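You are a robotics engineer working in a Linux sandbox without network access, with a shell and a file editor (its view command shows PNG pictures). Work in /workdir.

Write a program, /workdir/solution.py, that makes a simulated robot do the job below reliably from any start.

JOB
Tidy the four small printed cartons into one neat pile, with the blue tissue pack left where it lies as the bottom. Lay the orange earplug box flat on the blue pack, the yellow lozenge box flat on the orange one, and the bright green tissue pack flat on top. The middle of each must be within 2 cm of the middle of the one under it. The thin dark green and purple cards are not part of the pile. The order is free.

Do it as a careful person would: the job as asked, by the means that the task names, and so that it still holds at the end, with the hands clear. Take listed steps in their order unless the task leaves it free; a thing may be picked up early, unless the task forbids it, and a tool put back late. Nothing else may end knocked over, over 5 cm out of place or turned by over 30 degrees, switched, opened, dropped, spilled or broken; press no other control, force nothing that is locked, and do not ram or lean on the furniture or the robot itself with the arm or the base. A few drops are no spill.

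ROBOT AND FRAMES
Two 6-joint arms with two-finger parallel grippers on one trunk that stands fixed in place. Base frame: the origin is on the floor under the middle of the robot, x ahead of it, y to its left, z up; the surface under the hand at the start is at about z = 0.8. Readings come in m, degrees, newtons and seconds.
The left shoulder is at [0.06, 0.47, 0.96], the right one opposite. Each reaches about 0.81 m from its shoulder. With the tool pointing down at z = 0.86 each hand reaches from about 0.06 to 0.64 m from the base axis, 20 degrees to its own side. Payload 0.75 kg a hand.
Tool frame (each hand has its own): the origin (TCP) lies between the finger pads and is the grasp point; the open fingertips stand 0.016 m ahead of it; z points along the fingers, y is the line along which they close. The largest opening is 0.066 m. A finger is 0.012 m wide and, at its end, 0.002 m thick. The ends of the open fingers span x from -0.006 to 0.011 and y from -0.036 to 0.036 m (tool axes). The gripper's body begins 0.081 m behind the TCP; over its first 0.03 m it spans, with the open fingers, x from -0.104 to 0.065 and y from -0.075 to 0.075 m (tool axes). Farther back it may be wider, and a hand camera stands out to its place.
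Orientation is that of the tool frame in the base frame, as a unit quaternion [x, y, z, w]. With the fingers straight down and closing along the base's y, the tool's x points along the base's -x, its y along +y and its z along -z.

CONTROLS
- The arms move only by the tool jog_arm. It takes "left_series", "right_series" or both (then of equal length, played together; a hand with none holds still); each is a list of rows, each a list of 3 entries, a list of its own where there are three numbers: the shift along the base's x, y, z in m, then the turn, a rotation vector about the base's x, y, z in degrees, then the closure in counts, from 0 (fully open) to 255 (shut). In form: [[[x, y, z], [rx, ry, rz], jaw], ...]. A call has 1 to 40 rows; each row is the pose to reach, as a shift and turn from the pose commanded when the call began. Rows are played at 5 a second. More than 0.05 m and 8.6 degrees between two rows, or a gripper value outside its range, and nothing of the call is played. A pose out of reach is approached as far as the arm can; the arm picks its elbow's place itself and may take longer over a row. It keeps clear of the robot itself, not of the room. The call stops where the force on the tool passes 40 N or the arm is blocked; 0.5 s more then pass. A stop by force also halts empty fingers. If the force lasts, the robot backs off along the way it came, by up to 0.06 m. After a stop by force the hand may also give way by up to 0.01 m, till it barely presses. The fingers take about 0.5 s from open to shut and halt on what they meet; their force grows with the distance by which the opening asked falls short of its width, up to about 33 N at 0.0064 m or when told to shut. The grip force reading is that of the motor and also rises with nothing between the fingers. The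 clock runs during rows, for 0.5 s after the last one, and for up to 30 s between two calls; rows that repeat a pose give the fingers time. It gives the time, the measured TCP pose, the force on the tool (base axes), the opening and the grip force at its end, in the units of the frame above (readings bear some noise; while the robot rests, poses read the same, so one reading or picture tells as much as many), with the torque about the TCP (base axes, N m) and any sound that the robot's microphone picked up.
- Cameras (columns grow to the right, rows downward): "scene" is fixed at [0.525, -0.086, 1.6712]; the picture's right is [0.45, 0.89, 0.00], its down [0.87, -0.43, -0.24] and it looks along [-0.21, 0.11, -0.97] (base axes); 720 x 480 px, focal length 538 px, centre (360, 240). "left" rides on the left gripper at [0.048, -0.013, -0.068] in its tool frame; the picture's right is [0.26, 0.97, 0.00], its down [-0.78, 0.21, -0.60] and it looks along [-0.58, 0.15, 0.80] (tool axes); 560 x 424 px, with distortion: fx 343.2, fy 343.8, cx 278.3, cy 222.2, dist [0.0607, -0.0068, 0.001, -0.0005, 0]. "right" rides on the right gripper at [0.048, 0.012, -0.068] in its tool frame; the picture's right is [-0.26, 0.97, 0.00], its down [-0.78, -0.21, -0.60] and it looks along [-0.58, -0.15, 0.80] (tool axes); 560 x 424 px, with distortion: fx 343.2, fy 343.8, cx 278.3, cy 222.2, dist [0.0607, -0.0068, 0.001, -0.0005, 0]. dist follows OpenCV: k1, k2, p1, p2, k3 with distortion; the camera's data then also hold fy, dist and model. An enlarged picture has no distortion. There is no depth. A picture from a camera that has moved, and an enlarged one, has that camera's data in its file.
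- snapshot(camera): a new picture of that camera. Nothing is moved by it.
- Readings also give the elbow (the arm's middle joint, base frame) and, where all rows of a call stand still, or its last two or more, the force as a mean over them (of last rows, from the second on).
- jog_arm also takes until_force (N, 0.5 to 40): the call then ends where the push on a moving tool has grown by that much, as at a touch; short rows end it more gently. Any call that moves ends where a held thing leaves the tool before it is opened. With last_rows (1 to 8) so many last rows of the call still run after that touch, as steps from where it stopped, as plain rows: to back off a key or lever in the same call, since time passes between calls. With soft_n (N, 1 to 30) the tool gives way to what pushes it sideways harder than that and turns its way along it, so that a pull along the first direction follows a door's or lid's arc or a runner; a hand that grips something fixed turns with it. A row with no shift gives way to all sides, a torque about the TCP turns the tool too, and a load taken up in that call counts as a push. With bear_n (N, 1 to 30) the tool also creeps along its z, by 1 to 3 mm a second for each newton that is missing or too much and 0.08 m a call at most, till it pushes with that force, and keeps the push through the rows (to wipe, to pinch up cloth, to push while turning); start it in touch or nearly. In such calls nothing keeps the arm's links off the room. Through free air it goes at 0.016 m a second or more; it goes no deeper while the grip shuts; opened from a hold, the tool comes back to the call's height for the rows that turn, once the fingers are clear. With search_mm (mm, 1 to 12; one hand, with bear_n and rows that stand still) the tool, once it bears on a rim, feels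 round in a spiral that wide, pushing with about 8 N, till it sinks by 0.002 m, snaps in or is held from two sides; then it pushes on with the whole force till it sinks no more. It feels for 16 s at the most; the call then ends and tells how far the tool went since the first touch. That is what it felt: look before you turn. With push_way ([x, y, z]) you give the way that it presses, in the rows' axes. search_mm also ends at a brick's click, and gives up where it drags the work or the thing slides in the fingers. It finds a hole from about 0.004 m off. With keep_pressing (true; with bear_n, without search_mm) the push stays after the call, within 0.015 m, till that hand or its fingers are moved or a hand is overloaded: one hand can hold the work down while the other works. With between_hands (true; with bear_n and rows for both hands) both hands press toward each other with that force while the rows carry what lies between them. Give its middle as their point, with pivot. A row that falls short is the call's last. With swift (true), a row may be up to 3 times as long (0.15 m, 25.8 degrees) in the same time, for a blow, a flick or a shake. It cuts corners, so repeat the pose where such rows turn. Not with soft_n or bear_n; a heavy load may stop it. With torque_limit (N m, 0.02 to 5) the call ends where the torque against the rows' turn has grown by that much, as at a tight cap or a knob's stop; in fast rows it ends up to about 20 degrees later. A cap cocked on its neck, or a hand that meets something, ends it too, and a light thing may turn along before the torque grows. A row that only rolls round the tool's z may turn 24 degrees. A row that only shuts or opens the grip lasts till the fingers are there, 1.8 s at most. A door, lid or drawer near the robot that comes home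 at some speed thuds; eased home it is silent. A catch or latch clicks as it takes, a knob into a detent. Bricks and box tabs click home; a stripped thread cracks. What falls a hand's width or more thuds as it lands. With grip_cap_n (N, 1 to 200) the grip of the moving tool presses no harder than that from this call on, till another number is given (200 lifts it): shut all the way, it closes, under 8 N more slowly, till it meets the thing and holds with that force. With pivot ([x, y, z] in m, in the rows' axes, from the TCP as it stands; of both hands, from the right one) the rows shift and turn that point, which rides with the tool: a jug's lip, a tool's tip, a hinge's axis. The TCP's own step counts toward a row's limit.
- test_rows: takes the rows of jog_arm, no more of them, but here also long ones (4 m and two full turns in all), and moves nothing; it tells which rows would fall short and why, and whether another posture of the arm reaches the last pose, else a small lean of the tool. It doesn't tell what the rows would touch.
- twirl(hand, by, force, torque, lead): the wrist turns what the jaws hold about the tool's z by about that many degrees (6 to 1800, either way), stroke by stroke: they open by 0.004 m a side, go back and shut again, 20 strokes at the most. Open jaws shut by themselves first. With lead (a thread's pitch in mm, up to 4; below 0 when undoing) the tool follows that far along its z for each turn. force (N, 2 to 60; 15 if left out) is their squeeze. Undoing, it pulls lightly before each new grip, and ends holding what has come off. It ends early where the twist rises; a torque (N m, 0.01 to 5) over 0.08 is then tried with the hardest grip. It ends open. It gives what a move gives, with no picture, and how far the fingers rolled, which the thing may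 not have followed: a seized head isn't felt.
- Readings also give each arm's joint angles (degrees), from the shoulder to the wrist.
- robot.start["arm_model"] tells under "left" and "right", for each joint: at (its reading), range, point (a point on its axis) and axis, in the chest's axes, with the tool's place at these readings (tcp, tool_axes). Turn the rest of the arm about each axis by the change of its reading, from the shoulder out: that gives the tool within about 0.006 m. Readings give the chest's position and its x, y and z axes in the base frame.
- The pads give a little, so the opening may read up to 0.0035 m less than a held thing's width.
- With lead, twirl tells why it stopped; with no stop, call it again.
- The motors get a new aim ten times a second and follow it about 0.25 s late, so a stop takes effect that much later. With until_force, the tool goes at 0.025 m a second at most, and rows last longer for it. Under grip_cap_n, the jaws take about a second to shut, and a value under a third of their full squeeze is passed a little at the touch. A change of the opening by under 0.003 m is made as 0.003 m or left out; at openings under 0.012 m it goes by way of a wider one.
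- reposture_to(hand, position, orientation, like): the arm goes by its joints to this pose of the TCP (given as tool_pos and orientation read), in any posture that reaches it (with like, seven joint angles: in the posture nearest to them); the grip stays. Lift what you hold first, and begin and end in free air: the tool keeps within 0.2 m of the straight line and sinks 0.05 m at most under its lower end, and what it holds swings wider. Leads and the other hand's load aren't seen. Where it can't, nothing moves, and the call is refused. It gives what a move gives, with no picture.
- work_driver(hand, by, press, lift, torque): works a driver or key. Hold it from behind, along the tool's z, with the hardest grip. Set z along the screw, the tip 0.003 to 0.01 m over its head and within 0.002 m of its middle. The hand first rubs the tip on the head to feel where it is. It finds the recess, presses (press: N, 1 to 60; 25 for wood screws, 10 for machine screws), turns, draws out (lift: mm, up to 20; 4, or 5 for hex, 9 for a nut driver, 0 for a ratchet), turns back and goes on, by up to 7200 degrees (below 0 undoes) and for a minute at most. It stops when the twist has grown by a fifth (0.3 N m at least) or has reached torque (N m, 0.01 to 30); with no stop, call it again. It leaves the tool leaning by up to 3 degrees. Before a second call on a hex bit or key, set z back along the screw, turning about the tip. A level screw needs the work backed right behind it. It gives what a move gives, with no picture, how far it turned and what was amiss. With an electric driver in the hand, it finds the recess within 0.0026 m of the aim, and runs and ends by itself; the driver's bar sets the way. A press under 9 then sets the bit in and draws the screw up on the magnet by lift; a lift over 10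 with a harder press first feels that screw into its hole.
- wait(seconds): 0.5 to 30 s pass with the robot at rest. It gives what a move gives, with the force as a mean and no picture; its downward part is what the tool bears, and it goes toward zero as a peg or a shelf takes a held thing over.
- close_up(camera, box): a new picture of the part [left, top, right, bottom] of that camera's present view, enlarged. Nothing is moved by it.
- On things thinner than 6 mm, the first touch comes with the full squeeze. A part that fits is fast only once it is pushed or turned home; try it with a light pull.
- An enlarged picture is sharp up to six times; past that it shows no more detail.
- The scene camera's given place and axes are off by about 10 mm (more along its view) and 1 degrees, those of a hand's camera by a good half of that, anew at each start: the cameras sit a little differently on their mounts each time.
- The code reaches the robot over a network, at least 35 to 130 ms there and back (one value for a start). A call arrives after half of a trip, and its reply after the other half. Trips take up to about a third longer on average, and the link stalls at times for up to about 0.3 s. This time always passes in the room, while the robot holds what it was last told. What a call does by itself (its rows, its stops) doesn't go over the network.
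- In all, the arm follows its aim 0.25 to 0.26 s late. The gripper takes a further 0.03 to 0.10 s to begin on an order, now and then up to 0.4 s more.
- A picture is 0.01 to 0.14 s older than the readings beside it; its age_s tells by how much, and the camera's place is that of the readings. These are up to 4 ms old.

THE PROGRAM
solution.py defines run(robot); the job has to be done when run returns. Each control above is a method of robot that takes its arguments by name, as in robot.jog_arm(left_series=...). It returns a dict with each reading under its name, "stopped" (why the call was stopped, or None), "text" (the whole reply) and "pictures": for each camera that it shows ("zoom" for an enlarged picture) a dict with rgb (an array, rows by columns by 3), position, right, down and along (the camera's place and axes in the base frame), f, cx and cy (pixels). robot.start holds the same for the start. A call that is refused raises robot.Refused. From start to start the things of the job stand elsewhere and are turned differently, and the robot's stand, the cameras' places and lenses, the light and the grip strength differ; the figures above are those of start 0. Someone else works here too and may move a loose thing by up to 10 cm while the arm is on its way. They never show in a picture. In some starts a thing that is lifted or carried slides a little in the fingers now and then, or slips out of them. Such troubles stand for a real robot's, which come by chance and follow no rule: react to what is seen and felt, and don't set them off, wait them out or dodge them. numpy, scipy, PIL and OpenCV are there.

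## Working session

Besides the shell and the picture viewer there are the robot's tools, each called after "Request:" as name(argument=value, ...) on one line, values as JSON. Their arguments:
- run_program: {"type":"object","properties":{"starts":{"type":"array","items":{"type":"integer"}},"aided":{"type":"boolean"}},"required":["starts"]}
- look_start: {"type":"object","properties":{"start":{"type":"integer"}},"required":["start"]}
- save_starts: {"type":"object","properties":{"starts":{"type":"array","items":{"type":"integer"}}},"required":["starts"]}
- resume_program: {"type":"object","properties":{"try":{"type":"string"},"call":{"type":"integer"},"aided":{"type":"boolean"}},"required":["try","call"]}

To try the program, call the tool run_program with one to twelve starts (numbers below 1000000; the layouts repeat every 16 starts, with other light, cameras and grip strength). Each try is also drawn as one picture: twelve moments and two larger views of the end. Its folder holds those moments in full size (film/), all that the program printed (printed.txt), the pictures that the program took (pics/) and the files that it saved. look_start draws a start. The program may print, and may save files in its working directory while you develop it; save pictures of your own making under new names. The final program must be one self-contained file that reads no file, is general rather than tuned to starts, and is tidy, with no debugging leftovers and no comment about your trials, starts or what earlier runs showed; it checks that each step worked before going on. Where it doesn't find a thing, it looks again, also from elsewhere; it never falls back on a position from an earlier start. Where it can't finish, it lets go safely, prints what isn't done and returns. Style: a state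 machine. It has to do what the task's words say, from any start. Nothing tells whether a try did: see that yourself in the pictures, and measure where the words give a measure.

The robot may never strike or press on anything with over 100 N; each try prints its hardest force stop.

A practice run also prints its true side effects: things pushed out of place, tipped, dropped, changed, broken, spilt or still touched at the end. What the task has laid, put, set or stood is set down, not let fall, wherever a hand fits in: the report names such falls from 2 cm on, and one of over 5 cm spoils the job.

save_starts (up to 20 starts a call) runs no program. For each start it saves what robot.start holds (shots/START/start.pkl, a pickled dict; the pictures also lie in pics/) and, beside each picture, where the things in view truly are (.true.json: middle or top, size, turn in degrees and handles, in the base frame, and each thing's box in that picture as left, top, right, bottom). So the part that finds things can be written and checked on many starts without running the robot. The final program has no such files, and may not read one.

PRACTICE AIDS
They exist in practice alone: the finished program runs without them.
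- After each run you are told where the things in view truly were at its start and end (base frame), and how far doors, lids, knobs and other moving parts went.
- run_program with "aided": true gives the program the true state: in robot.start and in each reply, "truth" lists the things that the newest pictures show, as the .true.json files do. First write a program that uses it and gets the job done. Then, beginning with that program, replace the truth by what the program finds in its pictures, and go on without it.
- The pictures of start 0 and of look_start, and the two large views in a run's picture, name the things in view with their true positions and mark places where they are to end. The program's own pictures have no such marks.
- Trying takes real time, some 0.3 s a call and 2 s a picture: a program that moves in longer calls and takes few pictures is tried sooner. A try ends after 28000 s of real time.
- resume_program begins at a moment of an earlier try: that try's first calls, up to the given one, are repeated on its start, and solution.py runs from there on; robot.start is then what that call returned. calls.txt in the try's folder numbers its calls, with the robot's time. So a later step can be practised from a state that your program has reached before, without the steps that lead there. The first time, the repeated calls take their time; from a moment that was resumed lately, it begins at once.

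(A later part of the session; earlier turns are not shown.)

Request:
run_program(starts=[2000,2001,2002,2003,2004,2005,2006,2007], aided=false)

```text
start 2000: the program ran to its end; ended at 201 s after 165 calls; force stops 0; side effects: none; picture: runs/032_start2000/film.png
truly, at the start (base frame, m): earplug box middle [0.58, -0.063, 0.812], turned 90.0 degrees; tissue pack middle [0.47, 0.032, 0.812], turned -69.0 degrees; lozenge box middle [0.423, 0.115, 0.812], turned 90.0 degrees; tissue pack middle [0.393, -0.072, 0.812], turned 90.0 degrees; calculator minus key middle [0.373, 0.279, 0.824], slid to -0.0 (shut 0.0, open 0.002); calculator times key middle [0.405, 0.279, 0.824], slid to -0.0 (shut 0.0, open 0.002); calculator plus key middle [0.341, 0.279, 0.824], slid to -0.0 (shut 0.0, open 0.002); calculator divide key middle [0.437, 0.279, 0.824], slid to -0.0 (shut 0.0, open 0.002); calculator three key middle [0.373, 0.313, 0.824], slid to -0.0 (shut 0.0, open 0.002); calculator six key middle [0.405, 0.313, 0.824], slid to -0.0 (shut 0.0, open 0.002); calculator equals key middle [0.341, 0.313, 0.824], slid to -0.0 (shut 0.0, open 0.002); calculator nine key middle [0.437, 0.313, 0.824], slid to -0.0 (shut 0.0, open 0.002); calculator middle [0.42, 0.33, 0.811], turned -90.0 degrees; calculator two key middle [0.373, 0.347, 0.824], slid to -0.0 (shut 0.0, open 0.002); calculator five key middle [0.405, 0.347, 0.824], slid to -0.0 (shut 0.0, open 0.002); calculator zero key middle [0.341, 0.347, 0.824], slid to -0.0 (shut 0.0, open 0.002)
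truly, at the end (base frame, m): earplug box middle [0.475, 0.031, 0.837], turned 111.0 degrees; tissue pack middle [0.471, 0.033, 0.812], turned -68.0 degrees; lozenge box middle [0.475, 0.031, 0.862], turned 111.0 degrees; tissue pack middle [0.475, 0.03, 0.887], turned 111.0 degrees; calculator plus key middle [0.341, 0.279, 0.824], slid to -0.0 (shut 0.0, open 0.002); calculator equals key middle [0.341, 0.313, 0.824], slid to -0.0 (shut 0.0, open 0.002); calculator zero key middle [0.341, 0.347, 0.824], slid to -0.0 (shut 0.0, open 0.002); calculator clear key middle [0.341, 0.381, 0.824], slid to -0.0 (shut 0.0, open 0.002); calculator minus key middle [0.373, 0.279, 0.824], slid to -0.0 (shut 0.0, open 0.002); calculator three key middle [0.373, 0.313, 0.824], slid to -0.0 (shut 0.0, open 0.002); calculator two key middle [0.373, 0.347, 0.824], slid to -0.0 (shut 0.0, open 0.002); calculator one key middle [0.373, 0.381, 0.824], slid to -0.0 (shut 0.0, open 0.002); arcade game left button middle [0.385, -0.37, 0.882], slid to -0.0 (shut 0.0, open 0.003); calculator times key middle [0.405, 0.279, 0.824], slid to -0.0 (shut 0.0, open 0.002); calculator six key middle [0.405, 0.313, 0.824], slid to -0.0 (shut 0.0, open 0.002); calculator five key middle [0.405, 0.347, 0.824], slid to -0.0 (shut 0.0, open 0.002)
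truly, parts that move: calculator minus key slides from 0 (shut) to 2 (open) mm: -0 at the start, -0 to -0 on the way, -0 at the end; calculator times key slides from 0 (shut) to 2 (open) mm: -0 at the start, -0 to -0 on the way, -0 at the end; calculator plus key slides from 0 (shut) to 2 (open) mm: -0 at the start, -0 to -0 on the way, -0 at the end; calculator divide key slides from 0 (shut) to 2 (open) mm: -0 at the start, -0 to -0 on the way, -0 at the end; calculator three key slides from 0 (shut) to 2 (open) mm: -0 at the start, -0 to -0 on the way, -0 at the end; calculator six key slides from 0 (shut) to 2 (open) mm: -0 at the start, -0 to -0 on the way, -0 at the end; calculator equals key slides from 0 (shut) to 2 (open) mm: -0 at the start, -0 to -0 on the way, -0 at the end; calculator nine key slides from 0 (shut) to 2 (open) mm: -0 at the start, -0 to -0 on the way, -0 at the end
The pile is complete; its cartons lie 2, 1, 1 mm off each other's middles.

start 2001: the program ran to its end; ended at 250 s after 207 calls; force stops 0; side effects: none; picture: runs/032_start2001/film.png
truly, at the start (base frame, m): earplug box middle [0.406, -0.158, 0.812], turned 90.0 degrees; tissue pack middle [0.57, 0.061, 0.812], turned -58.0 degrees; lozenge box middle [0.436, 0.087, 0.812], turned 90.0 degrees; tissue pack middle [0.319, -0.005, 0.812], turned 90.0 degrees; calculator minus key middle [0.373, 0.279, 0.824], slid to -0.0 (shut 0.0, open 0.002); calculator plus key middle [0.341, 0.279, 0.824], slid to -0.0 (shut 0.0, open 0.002); calculator times key middle [0.405, 0.279, 0.824], slid to -0.0 (shut 0.0, open 0.002); calculator divide key middle [0.437, 0.279, 0.824], slid to -0.0 (shut 0.0, open 0.002); calculator three key middle [0.373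, 0.313, 0.824], slid to -0.0 (shut 0.0, open 0.002); calculator equals key middle [0.341, 0.313, 0.824], slid to -0.0 (shut 0.0, open 0.002); calculator six key middle [0.405, 0.313, 0.824], slid to -0.0 (shut 0.0, open 0.002); calculator nine key middle [0.437, 0.313, 0.824], slid to -0.0 (shut 0.0, open 0.002); calculator two key middle [0.373, 0.347, 0.824], slid to -0.0 (shut 0.0, open 0.002); calculator zero key middle [0.341, 0.347, 0.824], slid to -0.0 (shut 0.0, open 0.002); calculator five key middle [0.405, 0.347, 0.824], slid to -0.0 (shut 0.0, open 0.002); calculator middle [0.42, 0.33, 0.811], turned -90.0 degrees
truly, at the end (base frame, m): earplug box middle [0.572, 0.061, 0.837], turned 122.0 degrees; tissue pack middle [0.57, 0.061, 0.812], turned -58.0 degrees; lozenge box middle [0.573, 0.06, 0.862], turned 123.0 degrees; tissue pack middle [0.575, 0.06, 0.887], turned 123.0 degrees; calculator plus key middle [0.341, 0.279, 0.824], slid to -0.0 (shut 0.0, open 0.002); calculator equals key middle [0.341, 0.313, 0.824], slid to -0.0 (shut 0.0, open 0.002); calculator zero key middle [0.341, 0.347, 0.824], slid to -0.0 (shut 0.0, open 0.002); calculator clear key middle [0.341, 0.381, 0.824], slid to -0.0 (shut 0.0, open 0.002); calculator minus key middle [0.373, 0.279, 0.824], slid to -0.0 (shut 0.0, open 0.002); calculator three key middle [0.373, 0.313, 0.824], slid to -0.0 (shut 0.0, open 0.002); calculator two key middle [0.373, 0.347, 0.824], slid to -0.0 (shut 0.0, open 0.002); arcade game left button middle [0.385, -0.37, 0.882], slid to -0.0 (shut 0.0, open 0.003); calculator one key middle [0.373, 0.381, 0.824], slid to -0.0 (shut 0.0, open 0.002); calculator times key middle [0.405, 0.279, 0.824], slid to -0.0 (shut 0.0, open 0.002);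 calculator six key middle [0.405, 0.313, 0.824], slid to -0.0 (shut 0.0, open 0.002); calculator five key middle [0.405, 0.347, 0.824], slid to -0.0 (shut 0.0, open 0.002)
truly, parts that move: calculator minus key slides from 0 (shut) to 2 (open) mm: -0 at the start, -0 to -0 on the way, -0 at the end; calculator plus key slides from 0 (shut) to 2 (open) mm: -0 at the start, -0 to -0 on the way, -0 at the end; calculator times key slides from 0 (shut) to 2 (open) mm: -0 at the start, -0 to -0 on the way, -0 at the end; calculator divide key slides from 0 (shut) to 2 (open) mm: -0 at the start, -0 to -0 on the way, -0 at the end; calculator three key slides from 0 (shut) to 2 (open) mm: -0 at the start, -0 to -0 on the way, -0 at the end; calculator equals key slides from 0 (shut) to 2 (open) mm: -0 at the start, -0 to -0 on the way, -0 at the end; calculator six key slides from 0 (shut) to 2 (open) mm: -0 at the start, -0 to -0 on the way, -0 at the end; calculator nine key slides from 0 (shut) to 2 (open) mm: -0 at the start, -0 to -0 on the way, -0 at the end
GRASP: the right arm was stopped: stopped in row 5 (right hand): the held thing left the tool; the commanded pose is now the measured one
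The pile is complete; its cartons lie 2, 1, 3 mm off each other's middles.

start 2002: the program ran to its end; ended at 208 s after 167 calls; force stops 0; side effects: none; picture: runs/032_start2002/film.png
truly, at the start (base frame, m): earplug box middle [0.346, -0.192, 0.812], turned 90.0 degrees; tissue pack middle [0.48, -0.014, 0.812], turned -1.0 degrees; lozenge box middle [0.34, 0.169, 0.812], turned 90.0 degrees; tissue pack middle [0.371, -0.109, 0.812], turned 90.0 degrees; calculator times key middle [0.355, 0.279, 0.824], slid to -0.0 (shut 0.0, open 0.002); calculator minus key middle [0.323, 0.279, 0.824], slid to -0.0 (shut 0.0, open 0.002); calculator divide key middle [0.387, 0.279, 0.824], slid to -0.0 (shut 0.0, open 0.002); calculator plus key middle [0.291, 0.279, 0.824], slid to -0.0 (shut 0.0, open 0.002); calculator six key middle [0.355, 0.313, 0.824], slid to -0.0 (shut 0.0, open 0.002); calculator three key middle [0.323, 0.313, 0.824], slid to -0.0 (shut 0.0, open 0.002); calculator nine key middle [0.387, 0.313, 0.824], slid to -0.0 (shut 0.0, open 0.002); calculator equals key middle [0.291, 0.313, 0.824], slid to -0.0 (shut 0.0, open 0.002); calculator middle [0.37, 0.33, 0.811], turned -90.0 degrees; calculator five key middle [0.355, 0.347, 0.824], slid to -0.0 (shut 0.0, open 0.002); calculator two key middle [0.323, 0.347, 0.824], slid to -0.0 (shut 0.0, open 0.002); arcade game left button middle [0.335, -0.369, 0.882], slid to -0.0 (shut 0.0, open 0.003)
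truly, at the end (base frame, m): earplug box middle [0.479, -0.015, 0.837], turned 179.0 degrees; tissue pack middle [0.48, -0.014, 0.812], turned -1.0 degrees; lozenge box middle [0.476, -0.012, 0.862], turned -1.0 degrees; tissue pack middle [0.475, -0.015, 0.887], turned 179.0 degrees; calculator plus key middle [0.291, 0.279, 0.824], slid to -0.0 (shut 0.0, open 0.002); calculator equals key middle [0.291, 0.313, 0.824], slid to -0.0 (shut 0.0, open 0.002); calculator zero key middle [0.291, 0.347, 0.824], slid to -0.0 (shut 0.0, open 0.002); arcade game left button middle [0.335, -0.369, 0.882], slid to -0.0 (shut 0.0, open 0.003); calculator clear key middle [0.291, 0.381, 0.824], slid to -0.0 (shut 0.0, open 0.002); calculator minus key middle [0.323, 0.279, 0.824], slid to -0.0 (shut 0.0, open 0.002); calculator three key middle [0.323, 0.313, 0.824], slid to -0.0 (shut 0.0, open 0.002); arcade game right button middle [0.335, -0.414, 0.882], slid to -0.0 (shut 0.0, open 0.003); calculator two key middle [0.323, 0.347, 0.824], slid to -0.0 (shut 0.0, open 0.002); calculator one key middle [0.323, 0.381, 0.824], slid to -0.0 (shut 0.0, open 0.002); calculator times key middle [0.355, 0.279, 0.824], slid to -0.0 (shut 0.0, open 0.002); calculator six key middle [0.355, 0.313, 0.824], slid to -0.0 (shut 0.0, open 0.002)
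truly, parts that move: calculator times key slides from 0 (shut) to 2 (open) mm: -0 at the start, -0 to -0 on the way, -0 at the end; calculator minus key slides from 0 (shut) to 2 (open) mm: -0 at the start, -0 to -0 on the way, -0 at the end; calculator divide key slides from 0 (shut) to 2 (open) mm: -0 at the start, -0 to -0 on the way, -0 at the end; calculator plus key slides from 0 (shut) to 2 (open) mm: -0 at the start, -0 to -0 on the way, -0 at the end; calculator six key slides from 0 (shut) to 2 (open) mm: -0 at the start, -0 to -0 on the way, -0 at the end; calculator three key slides from 0 (shut) to 2 (open) mm: -0 at the start, -0 to -0 on the way, -0 at the end; calculator nine key slides from 0 (shut) to 2 (open) mm: -0 at the start, -0 to -0 on the way, -0 at the end; calculator equals key slides from 0 (shut) to 2 (open) mm: -0 at the start, -0 to -0 on the way, -0 at the end
The pile is complete; its cartons lie 2, 2, 1 mm off each other's middles.

start 2003: the program ran to its end; ended at 217 s after 168 calls; force stops 0; side effects: none; picture: runs/032_start2003/film.png
truly, at the start (base frame, m): earplug box middle [0.471, -0.255, 0.812], turned 90.0 degrees; tissue pack middle [0.416, -0.005, 0.812], turned -165.0 degrees; lozenge box middle [0.316, 0.143, 0.812], turned 90.0 degrees; tissue pack middle [0.301, -0.09, 0.812], turned 90.0 degrees; calculator plus key middle [0.291, 0.229, 0.824], slid to -0.0 (shut 0.0, open 0.002); calculator minus key middle [0.323, 0.229, 0.824], slid to -0.0 (shut 0.0, open 0.002); calculator times key middle [0.355, 0.229, 0.824], slid to -0.0 (shut 0.0, open 0.002); calculator divide key middle [0.387, 0.229, 0.824], slid to -0.0 (shut 0.0, open 0.002); calculator equals key middle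 [0.291, 0.263, 0.824], slid to -0.0 (shut 0.0, open 0.002); calculator three key middle [0.323, 0.263, 0.824], slid to -0.0 (shut 0.0, open 0.002); arcade game left button middle [0.337, -0.416, 0.882], slid to -0.0 (shut 0.0, open 0.003); calculator six key middle [0.355, 0.263, 0.824], slid to -0.0 (shut 0.0, open 0.002); calculator nine key middle [0.387, 0.263, 0.824], slid to -0.0 (shut 0.0, open 0.002); calculator zero key middle [0.291, 0.297, 0.824], slid to -0.0 (shut 0.0, open 0.002); calculator two key middle [0.323, 0.297, 0.824], slid to -0.0 (shut 0.0, open 0.002); calculator five key middle [0.355, 0.297, 0.824], slid to -0.0 (shut 0.0, open 0.002)
truly, at the end (base frame, m): earplug box middle [0.417, -0.005, 0.837], turned -166.0 degrees; tissue pack middle [0.416, -0.005, 0.812], turned -165.0 degrees; lozenge box middle [0.416, -0.004, 0.862], turned 14.0 degrees; tissue pack middle [0.416, -0.005, 0.887], turned -166.0 degrees; calculator equals key middle [0.291, 0.263, 0.824], slid to -0.0 (shut 0.0, open 0.002); calculator plus key middle [0.291, 0.229, 0.824], slid to -0.0 (shut 0.0, open 0.002); calculator minus key middle [0.323, 0.229, 0.824], slid to -0.0 (shut 0.0, open 0.002); calculator times key middle [0.355, 0.229, 0.824], slid to -0.0 (shut 0.0, open 0.002); arcade game left button middle [0.337, -0.416, 0.882], slid to -0.0 (shut 0.0, open 0.003); calculator middle [0.37, 0.28, 0.811], turned -90.0 degrees; arcade game right button middle [0.336, -0.461, 0.882], slid to -0.0 (shut 0.0, open 0.003); arcade game start button middle [0.335, -0.536, 0.882], slid to -0.0 (shut 0.0, open 0.003)
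truly, parts that move: calculator plus key slides from 0 (shut) to 2 (open) mm: -0 at the start, -0 to -0 on the way, -0 at the end; calculator minus key slides from 0 (shut) to 2 (open) mm: -0 at the start, -0 to -0 on the way, -0 at the end; calculator times key slides from 0 (shut) to 2 (open) mm: -0 at the start, -0 to -0 on the way, -0 at the end; calculator divide key slides from 0 (shut) to 2 (open) mm: -0 at the start, -0 to -0 on the way, -0 at the end; calculator equals key slides from 0 (shut) to 2 (open) mm: -0 at the start, -0 to -0 on the way, -0 at the end; calculator three key slides from 0 (shut) to 2 (open) mm: -0 at the start, -0 to -0 on the way, -0 at the end; arcade game left button slides from 0 (shut) to 3 (open) mm: -0 at the start, -0 to -0 on the way, -0 at the end; calculator six key slides from 0 (shut) to 2 (open) mm: -0 at the start, -0 to -0 on the way, -0 at the end
The pile is complete; its cartons lie 1, 1, 0 mm off each other's middles.

start 2004: the program ran to its end; ended at 219 s after 177 calls; force stops 0; side effects: none; picture: runs/032_start2004/film.png
truly, at the start (base frame, m): earplug box middle [0.325, -0.035, 0.812], turned 90.0 degrees; tissue pack middle [0.562, 0.143, 0.812], turned 135.0 degrees; lozenge box middle [0.402, 0.204, 0.812], turned 90.0 degrees; tissue pack middle [0.399, 0.046, 0.812], turned 90.0 degrees; calculator divide key middle [0.387, 0.329, 0.824], slid to -0.0 (shut 0.0, open 0.002); calculator nine key middle [0.387, 0.363, 0.824], slid to -0.0 (shut 0.0, open 0.002); calculator eight key middle [0.387, 0.397, 0.824], slid to -0.0 (shut 0.0, open 0.002); calculator five key middle [0.355, 0.397, 0.824], slid to -0.0 (shut 0.0, open 0.002); calculator middle [0.37, 0.38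, 0.811], turned -90.0 degrees; calculator seven key middle [0.387, 0.431, 0.824], slid to -0.0 (shut 0.0, open 0.002); calculator two key middle [0.323, 0.397, 0.824], slid to -0.0 (shut 0.0, open 0.002); calculator four key middle [0.355, 0.431, 0.824], slid to -0.0 (shut 0.0, open 0.002); calculator one key middle [0.323, 0.431, 0.824], slid to -0.0 (shut 0.0, open 0.002); calculator clear key middle [0.291, 0.431, 0.824], slid to -0.0 (shut 0.0, open 0.002); arcade game left button middle [0.335, -0.32, 0.882], slid to -0.0 (shut 0.0, open 0.003); arcade game right button middle [0.335, -0.365, 0.882], slid to -0.0 (shut 0.0, open 0.003)
truly, at the end (base frame, m): earplug box middle [0.567, 0.142, 0.837], turned 134.0 degrees; tissue pack middle [0.564, 0.142, 0.812], turned 135.0 degrees; lozenge box middle [0.566, 0.145, 0.862], turned 134.0 degrees; tissue pack middle [0.567, 0.146, 0.887], turned 135.0 degrees; calculator plus key middle [0.291, 0.329, 0.824], slid to -0.0 (shut 0.0, open 0.002); calculator equals key middle [0.291, 0.363, 0.824], slid to -0.0 (shut 0.0, open 0.002); arcade game left button middle [0.335, -0.32, 0.882], slid to -0.0 (shut 0.0, open 0.003); calculator zero key middle [0.291, 0.397, 0.824], slid to -0.0 (shut 0.0, open 0.002); arcade game right button middle [0.335, -0.365, 0.882], slid to -0.0 (shut 0.0, open 0.003); calculator minus key middle [0.323, 0.329, 0.824], slid to -0.0 (shut 0.0, open 0.002); calculator clear key middle [0.291, 0.431, 0.824], slid to -0.0 (shut 0.0, open 0.002); calculator three key middle [0.323, 0.363, 0.824], slid to -0.0 (shut 0.0, open 0.002); calculator two key middle [0.323, 0.397, 0.824], slid to -0.0 (shut 0.0, open 0.002); arcade game start button middle [0.335, -0.44, 0.882], slid to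 -0.0 (shut 0.0, open 0.003); arcade game switch middle [0.27, -0.52, 0.837], turned to -0.0 degrees (shut 0.0, open 50.0); calculator times key middle [0.355, 0.329, 0.824], slid to -0.0 (shut 0.0, open 0.002)
truly, parts that move: calculator divide key slides from 0 (shut) to 2 (open) mm: -0 at the start, -0 to -0 on the way, -0 at the end; calculator nine key slides from 0 (shut) to 2 (open) mm: -0 at the start, -0 to -0 on the way, -0 at the end; calculator eight key slides from 0 (shut) to 2 (open) mm: -0 at the start, -0 to -0 on the way, -0 at the end; calculator five key slides from 0 (shut) to 2 (open) mm: -0 at the start, -0 to -0 on the way, -0 at the end; calculator seven key slides from 0 (shut) to 2 (open) mm: -0 at the start, -0 to -0 on the way, -0 at the end; calculator two key slides from 0 (shut) to 2 (open) mm: -0 at the start, -0 to -0 on the way, -0 at the end; calculator four key slides from 0 (shut) to 2 (open) mm: -0 at the start, -0 to -0 on the way, -0 at the end; calculator one key slides from 0 (shut) to 2 (open) mm: -0 at the start, -0 to -0 on the way, -0 at the end
The pile is complete; its cartons lie 2, 2, 3 mm off each other's middles.

start 2005: the program ran to its end; ended at 269 s after 195 calls; force stops 0; side effects: none; picture: runs/032_start2005/film.png
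truly, at the start (base frame, m): earplug box middle [0.522, -0.207, 0.812], turned 90.0 degrees; tissue pack middle [0.485, 0.058, 0.812], turned 8.0 degrees; lozenge box middle [0.62, 0.118, 0.812], turned 90.0 degrees; tissue pack middle [0.386, -0.112, 0.812], turned 90.0 degrees; arcade game left button middle [0.385, -0.32, 0.882], slid to -0.0 (shut 0.0, open 0.003); arcade game right button middle [0.385, -0.365, 0.882], slid to -0.0 (shut 0.0, open 0.003); arcade game middle [0.475, -0.42, 1.013], turned -90.0 degrees; calculator plus key middle [0.341, 0.329, 0.824], slid to -0.0 (shut 0.0, open 0.002); calculator minus key middle [0.373, 0.329, 0.824], slid to -0.0 (shut 0.0, open 0.002); calculator times key middle [0.405, 0.329, 0.824], slid to -0.0 (shut 0.0, open 0.002); calculator divide key middle [0.437, 0.329, 0.824], slid to -0.0 (shut 0.0, open 0.002); calculator equals key middle [0.341, 0.363, 0.824], slid to -0.0 (shut 0.0, open 0.002); calculator three key middle [0.373, 0.363, 0.824], slid to -0.0 (shut 0.0, open 0.002); calculator six key middle [0.405, 0.363, 0.824], slid to -0.0 (shut 0.0, open 0.002); calculator nine key middle [0.437, 0.363, 0.824], slid to -0.0 (shut 0.0, open 0.002); calculator middle [0.42, 0.38, 0.811], turned -90.0 degrees
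truly, at the end (base frame, m): earplug box middle [0.481, 0.056, 0.837], turned -179.0 degrees; tissue pack middle [0.485, 0.058, 0.812], turned 7.0 degrees; lozenge box middle [0.475, 0.057, 0.862], turned -7.0 degrees; tissue pack middle [0.482, 0.061, 0.887], turned -172.0 degrees; calculator plus key middle [0.341, 0.329, 0.824], slid to -0.0 (shut 0.0, open 0.002); calculator equals key middle [0.341, 0.363, 0.824], slid to -0.0 (shut 0.0, open 0.002); calculator zero key middle [0.341, 0.397, 0.824], slid to -0.0 (shut 0.0, open 0.002); calculator minus key middle [0.373, 0.329, 0.824], slid to -0.0 (shut 0.0, open 0.002); calculator clear key middle [0.341, 0.431, 0.824], slid to -0.0 (shut 0.0, open 0.002); calculator three key middle [0.373, 0.363, 0.824], slid to -0.0 (shut 0.0, open 0.002); arcade game left button middle [0.385, -0.32, 0.882], slid to -0.0 (shut 0.0, open 0.003); calculator two key middle [0.373, 0.397, 0.824], slid to -0.0 (shut 0.0, open 0.002); arcade game right button middle [0.385, -0.365, 0.882], slid to -0.0 (shut 0.0, open 0.003); calculator times key middle [0.405, 0.329, 0.824], slid to -0.0 (shut 0.0, open 0.002); calculator one key middle [0.373, 0.431, 0.824], slid to -0.0 (shut 0.0, open 0.002); calculator six key middle [0.405, 0.363, 0.824], slid to -0.0 (shut 0.0, open 0.002)
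truly, parts that move: arcade game left button slides from 0 (shut) to 3 (open) mm: -0 at the start, -0 to -0 on the way, -0 at the end; arcade game right button slides from 0 (shut) to 3 (open) mm: -0 at the start, -0 to -0 on the way, -0 at the end; calculator plus key slides from 0 (shut) to 2 (open) mm: -0 at the start, -0 to -0 on the way, -0 at the end; calculator minus key slides from 0 (shut) to 2 (open) mm: -0 at the start, -0 to -0 on the way, -0 at the end; calculator times key slides from 0 (shut) to 2 (open) mm: -0 at the start, -0 to -0 on the way, -0 at the end; calculator divide key slides from 0 (shut) to 2 (open) mm: -0 at the start, -0 to -0 on the way, -0 at the end; calculator equals key slides from 0 (shut) to 2 (open) mm: -0 at the start, -0 to -0 on the way, -0 at the end; calculator three key slides from 0 (shut) to 2 (open) mm: -0 at the start, -0 to -0 on the way, -0 at the end
The pile is complete; its cartons lie 1, 11, 9 mm off each other's middles.

start 2006: the program ran to its end; ended at 212 s after 168 calls; force stops 0; side effects: none; picture: runs/032_start2006/film.png
truly, at the start (base frame, m): earplug box middle [0.398, -0.145, 0.812], turned 90.0 degrees; tissue pack middle [0.39, 0.0, 0.812], turned 29.0 degrees; lozenge box middle [0.464, 0.121, 0.812], turned 90.0 degrees; tissue pack middle [0.265, -0.103, 0.812], turned 90.0 degrees; calculator times key middle [0.355, 0.279, 0.824], slid to -0.0 (shut 0.0, open 0.002); calculator minus key middle [0.323, 0.279, 0.824], slid to -0.0 (shut 0.0, open 0.002); calculator divide key middle [0.387, 0.279, 0.824], slid to -0.0 (shut 0.0, open 0.002); calculator plus key middle [0.291, 0.279, 0.824], slid to -0.0 (shut 0.0, open 0.002); calculator six key middle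 [0.355, 0.313, 0.824], slid to -0.0 (shut 0.0, open 0.002); calculator three key middle [0.323, 0.313, 0.824], slid to -0.0 (shut 0.0, open 0.002); calculator nine key middle [0.387, 0.313, 0.824], slid to -0.0 (shut 0.0, open 0.002); arcade game left button middle [0.335, -0.37, 0.882], slid to -0.0 (shut 0.0, open 0.003); calculator equals key middle [0.291, 0.313, 0.824], slid to -0.0 (shut 0.0, open 0.002); calculator middle [0.37, 0.33, 0.811], turned -90.0 degrees; calculator five key middle [0.355, 0.347, 0.824], slid to -0.0 (shut 0.0, open 0.002); calculator two key middle [0.323, 0.347, 0.824], slid to -0.0 (shut 0.0, open 0.002)
truly, at the end (base frame, m): earplug box middle [0.39, 0.002, 0.837], turned -152.0 degrees; tissue pack middle [0.391, 0.001, 0.812], turned 28.0 degrees; lozenge box middle [0.39, 0.003, 0.862], turned 28.0 degrees; tissue pack middle [0.391, 0.002, 0.887], turned 28.0 degrees; calculator plus key middle [0.291, 0.279, 0.824], slid to -0.0 (shut 0.0, open 0.002); calculator equals key middle [0.291, 0.313, 0.824], slid to -0.0 (shut 0.0, open 0.002); calculator zero key middle [0.291, 0.347, 0.824], slid to -0.0 (shut 0.0, open 0.002); calculator clear key middle [0.291, 0.381, 0.824], slid to -0.0 (shut 0.0, open 0.002); calculator minus key middle [0.323, 0.279, 0.824], slid to -0.0 (shut 0.0, open 0.002); calculator three key middle [0.323, 0.313, 0.824], slid to -0.0 (shut 0.0, open 0.002); calculator two key middle [0.323, 0.347, 0.824], slid to -0.0 (shut 0.0, open 0.002); arcade game left button middle [0.335, -0.37, 0.882], slid to -0.0 (shut 0.0, open 0.003); calculator one key middle [0.323, 0.381, 0.824], slid to -0.0 (shut 0.0, open 0.002); calculator times key middle [0.355, 0.279, 0.824], slid to -0.0 (shut 0.0,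 open 0.002); calculator six key middle [0.355, 0.313, 0.824], slid to -0.0 (shut 0.0, open 0.002); arcade game right button middle [0.335, -0.415, 0.882], slid to -0.0 (shut 0.0, open 0.003)
truly, parts that move: calculator times key slides from 0 (shut) to 2 (open) mm: -0 at the start, -0 to -0 on the way, -0 at the end; calculator minus key slides from 0 (shut) to 2 (open) mm: -0 at the start, -0 to -0 on the way, -0 at the end; calculator divide key slides from 0 (shut) to 2 (open) mm: -0 at the start, -0 to -0 on the way, -0 at the end; calculator plus key slides from 0 (shut) to 2 (open) mm: -0 at the start, -0 to -0 on the way, -0 at the end; calculator six key slides from 0 (shut) to 2 (open) mm: -0 at the start, -0 to -0 on the way, -0 at the end; calculator three key slides from 0 (shut) to 2 (open) mm: -0 at the start, -0 to -0 on the way, -0 at the end; calculator nine key slides from 0 (shut) to 2 (open) mm: -0 at the start, -0 to -0 on the way, -0 at the end; arcade game left button slides from 0 (shut) to 3 (open) mm: -0 at the start, -0 to -0 on the way, -0 at the end
The pile is complete; its cartons lie 2, 1, 2 mm off each other's middles.

start 2007: the program ran to its end; ended at 228 s after 188 calls; force stops 0; side effects: none; picture: runs/032_start2007/film.png
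truly, at the start (base frame, m): earplug box middle [0.452, -0.181, 0.812], turned 90.0 degrees; tissue pack middle [0.431, 0.043, 0.812], turned 92.0 degrees; lozenge box middle [0.58, 0.094, 0.812], turned 90.0 degrees; tissue pack middle [0.413, -0.061, 0.812], turned 90.0 degrees; calculator minus key middle [0.323, 0.279, 0.824], slid to -0.0 (shut 0.0, open 0.002); calculator times key middle [0.355, 0.279, 0.824], slid to -0.0 (shut 0.0, open 0.002); calculator plus key middle [0.291, 0.279, 0.824], slid to -0.0 (shut 0.0, open 0.002); arcade game left button middle [0.335, -0.37, 0.882], slid to -0.0 (shut 0.0, open 0.003); calculator divide key middle [0.387, 0.279, 0.824], slid to -0.0 (shut 0.0, open 0.002); calculator three key middle [0.323, 0.313, 0.824], slid to -0.0 (shut 0.0, open 0.002); calculator six key middle [0.355, 0.313, 0.824], slid to -0.0 (shut 0.0, open 0.002); calculator equals key middle [0.291, 0.313, 0.824], slid to -0.0 (shut 0.0, open 0.002); calculator nine key middle [0.387, 0.313, 0.824], slid to -0.0 (shut 0.0, open 0.002); calculator middle [0.37, 0.33, 0.811], turned -90.0 degrees; calculator two key middle [0.323, 0.347, 0.824], slid to -0.0 (shut 0.0, open 0.002); calculator five key middle [0.355, 0.347, 0.824], slid to -0.0 (shut 0.0, open 0.002)
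truly, at the end (base frame, m): earplug box middle [0.433, 0.042, 0.837], turned 93.0 degrees; tissue pack middle [0.432, 0.043, 0.812], turned 92.0 degrees; lozenge box middle [0.435, 0.041, 0.862], turned 93.0 degrees; tissue pack middle [0.435, 0.04, 0.887], turned 93.0 degrees; calculator plus key middle [0.291, 0.279, 0.824], slid to -0.0 (shut 0.0, open 0.002); calculator equals key middle [0.291, 0.313, 0.824], slid to -0.0 (shut 0.0, open 0.002); calculator zero key middle [0.291, 0.347, 0.824], slid to -0.0 (shut 0.0, open 0.002); calculator clear key middle [0.291, 0.381, 0.824], slid to -0.0 (shut 0.0, open 0.002); calculator minus key middle [0.323, 0.279, 0.824], slid to -0.0 (shut 0.0, open 0.002); calculator three key middle [0.323, 0.313, 0.824], slid to -0.0 (shut 0.0, open 0.002); calculator two key middle [0.323, 0.347, 0.824], slid to -0.0 (shut 0.0, open 0.002); arcade game left button middle [0.335, -0.37, 0.882], slid to -0.0 (shut 0.0, open 0.003); calculator one key middle [0.323, 0.381, 0.824], slid to -0.0 (shut 0.0, open 0.002); arcade game right button middle [0.335, -0.415, 0.882], slid to -0.0 (shut 0.0, open 0.003); calculator times key middle [0.355, 0.279, 0.824], slid to -0.0 (shut 0.0, open 0.002); calculator six key middle [0.355, 0.313, 0.824], slid to -0.0 (shut 0.0, open 0.002)
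truly, parts that move: calculator minus key slides from 0 (shut) to 2 (open) mm: -0 at the start, -0 to -0 on the way, -0 at the end; calculator times key slides from 0 (shut) to 2 (open) mm: -0 at the start, -0 to -0 on the way, -0 at the end; calculator plus key slides from 0 (shut) to 2 (open) mm: -0 at the start, -0 to -0 on the way, -0 at the end; arcade game left button slides from 0 (shut) to 3 (open) mm: -0 at the start, -0 to -0 on the way, -0 at the end; calculator divide key slides from 0 (shut) to 2 (open) mm: -0 at the start, -0 to -0 on the way, -0 at the end; calculator three key slides from 0 (shut) to 2 (open) mm: -0 at the start, -0 to -0 on the way, -0 at the end; calculator six key slides from 0 (shut) to 2 (open) mm: -0 at the start, -0 to -0 on the way, -0 at the end; calculator equals key slides from 0 (shut) to 2 (open) mm: -0 at the start, -0 to -0 on the way, -0 at the end
APPROACH: the orange carton is seen 74 mm from where it lay
The pile is complete; its cartons lie 1, 2, 1 mm off each other's middles.
```

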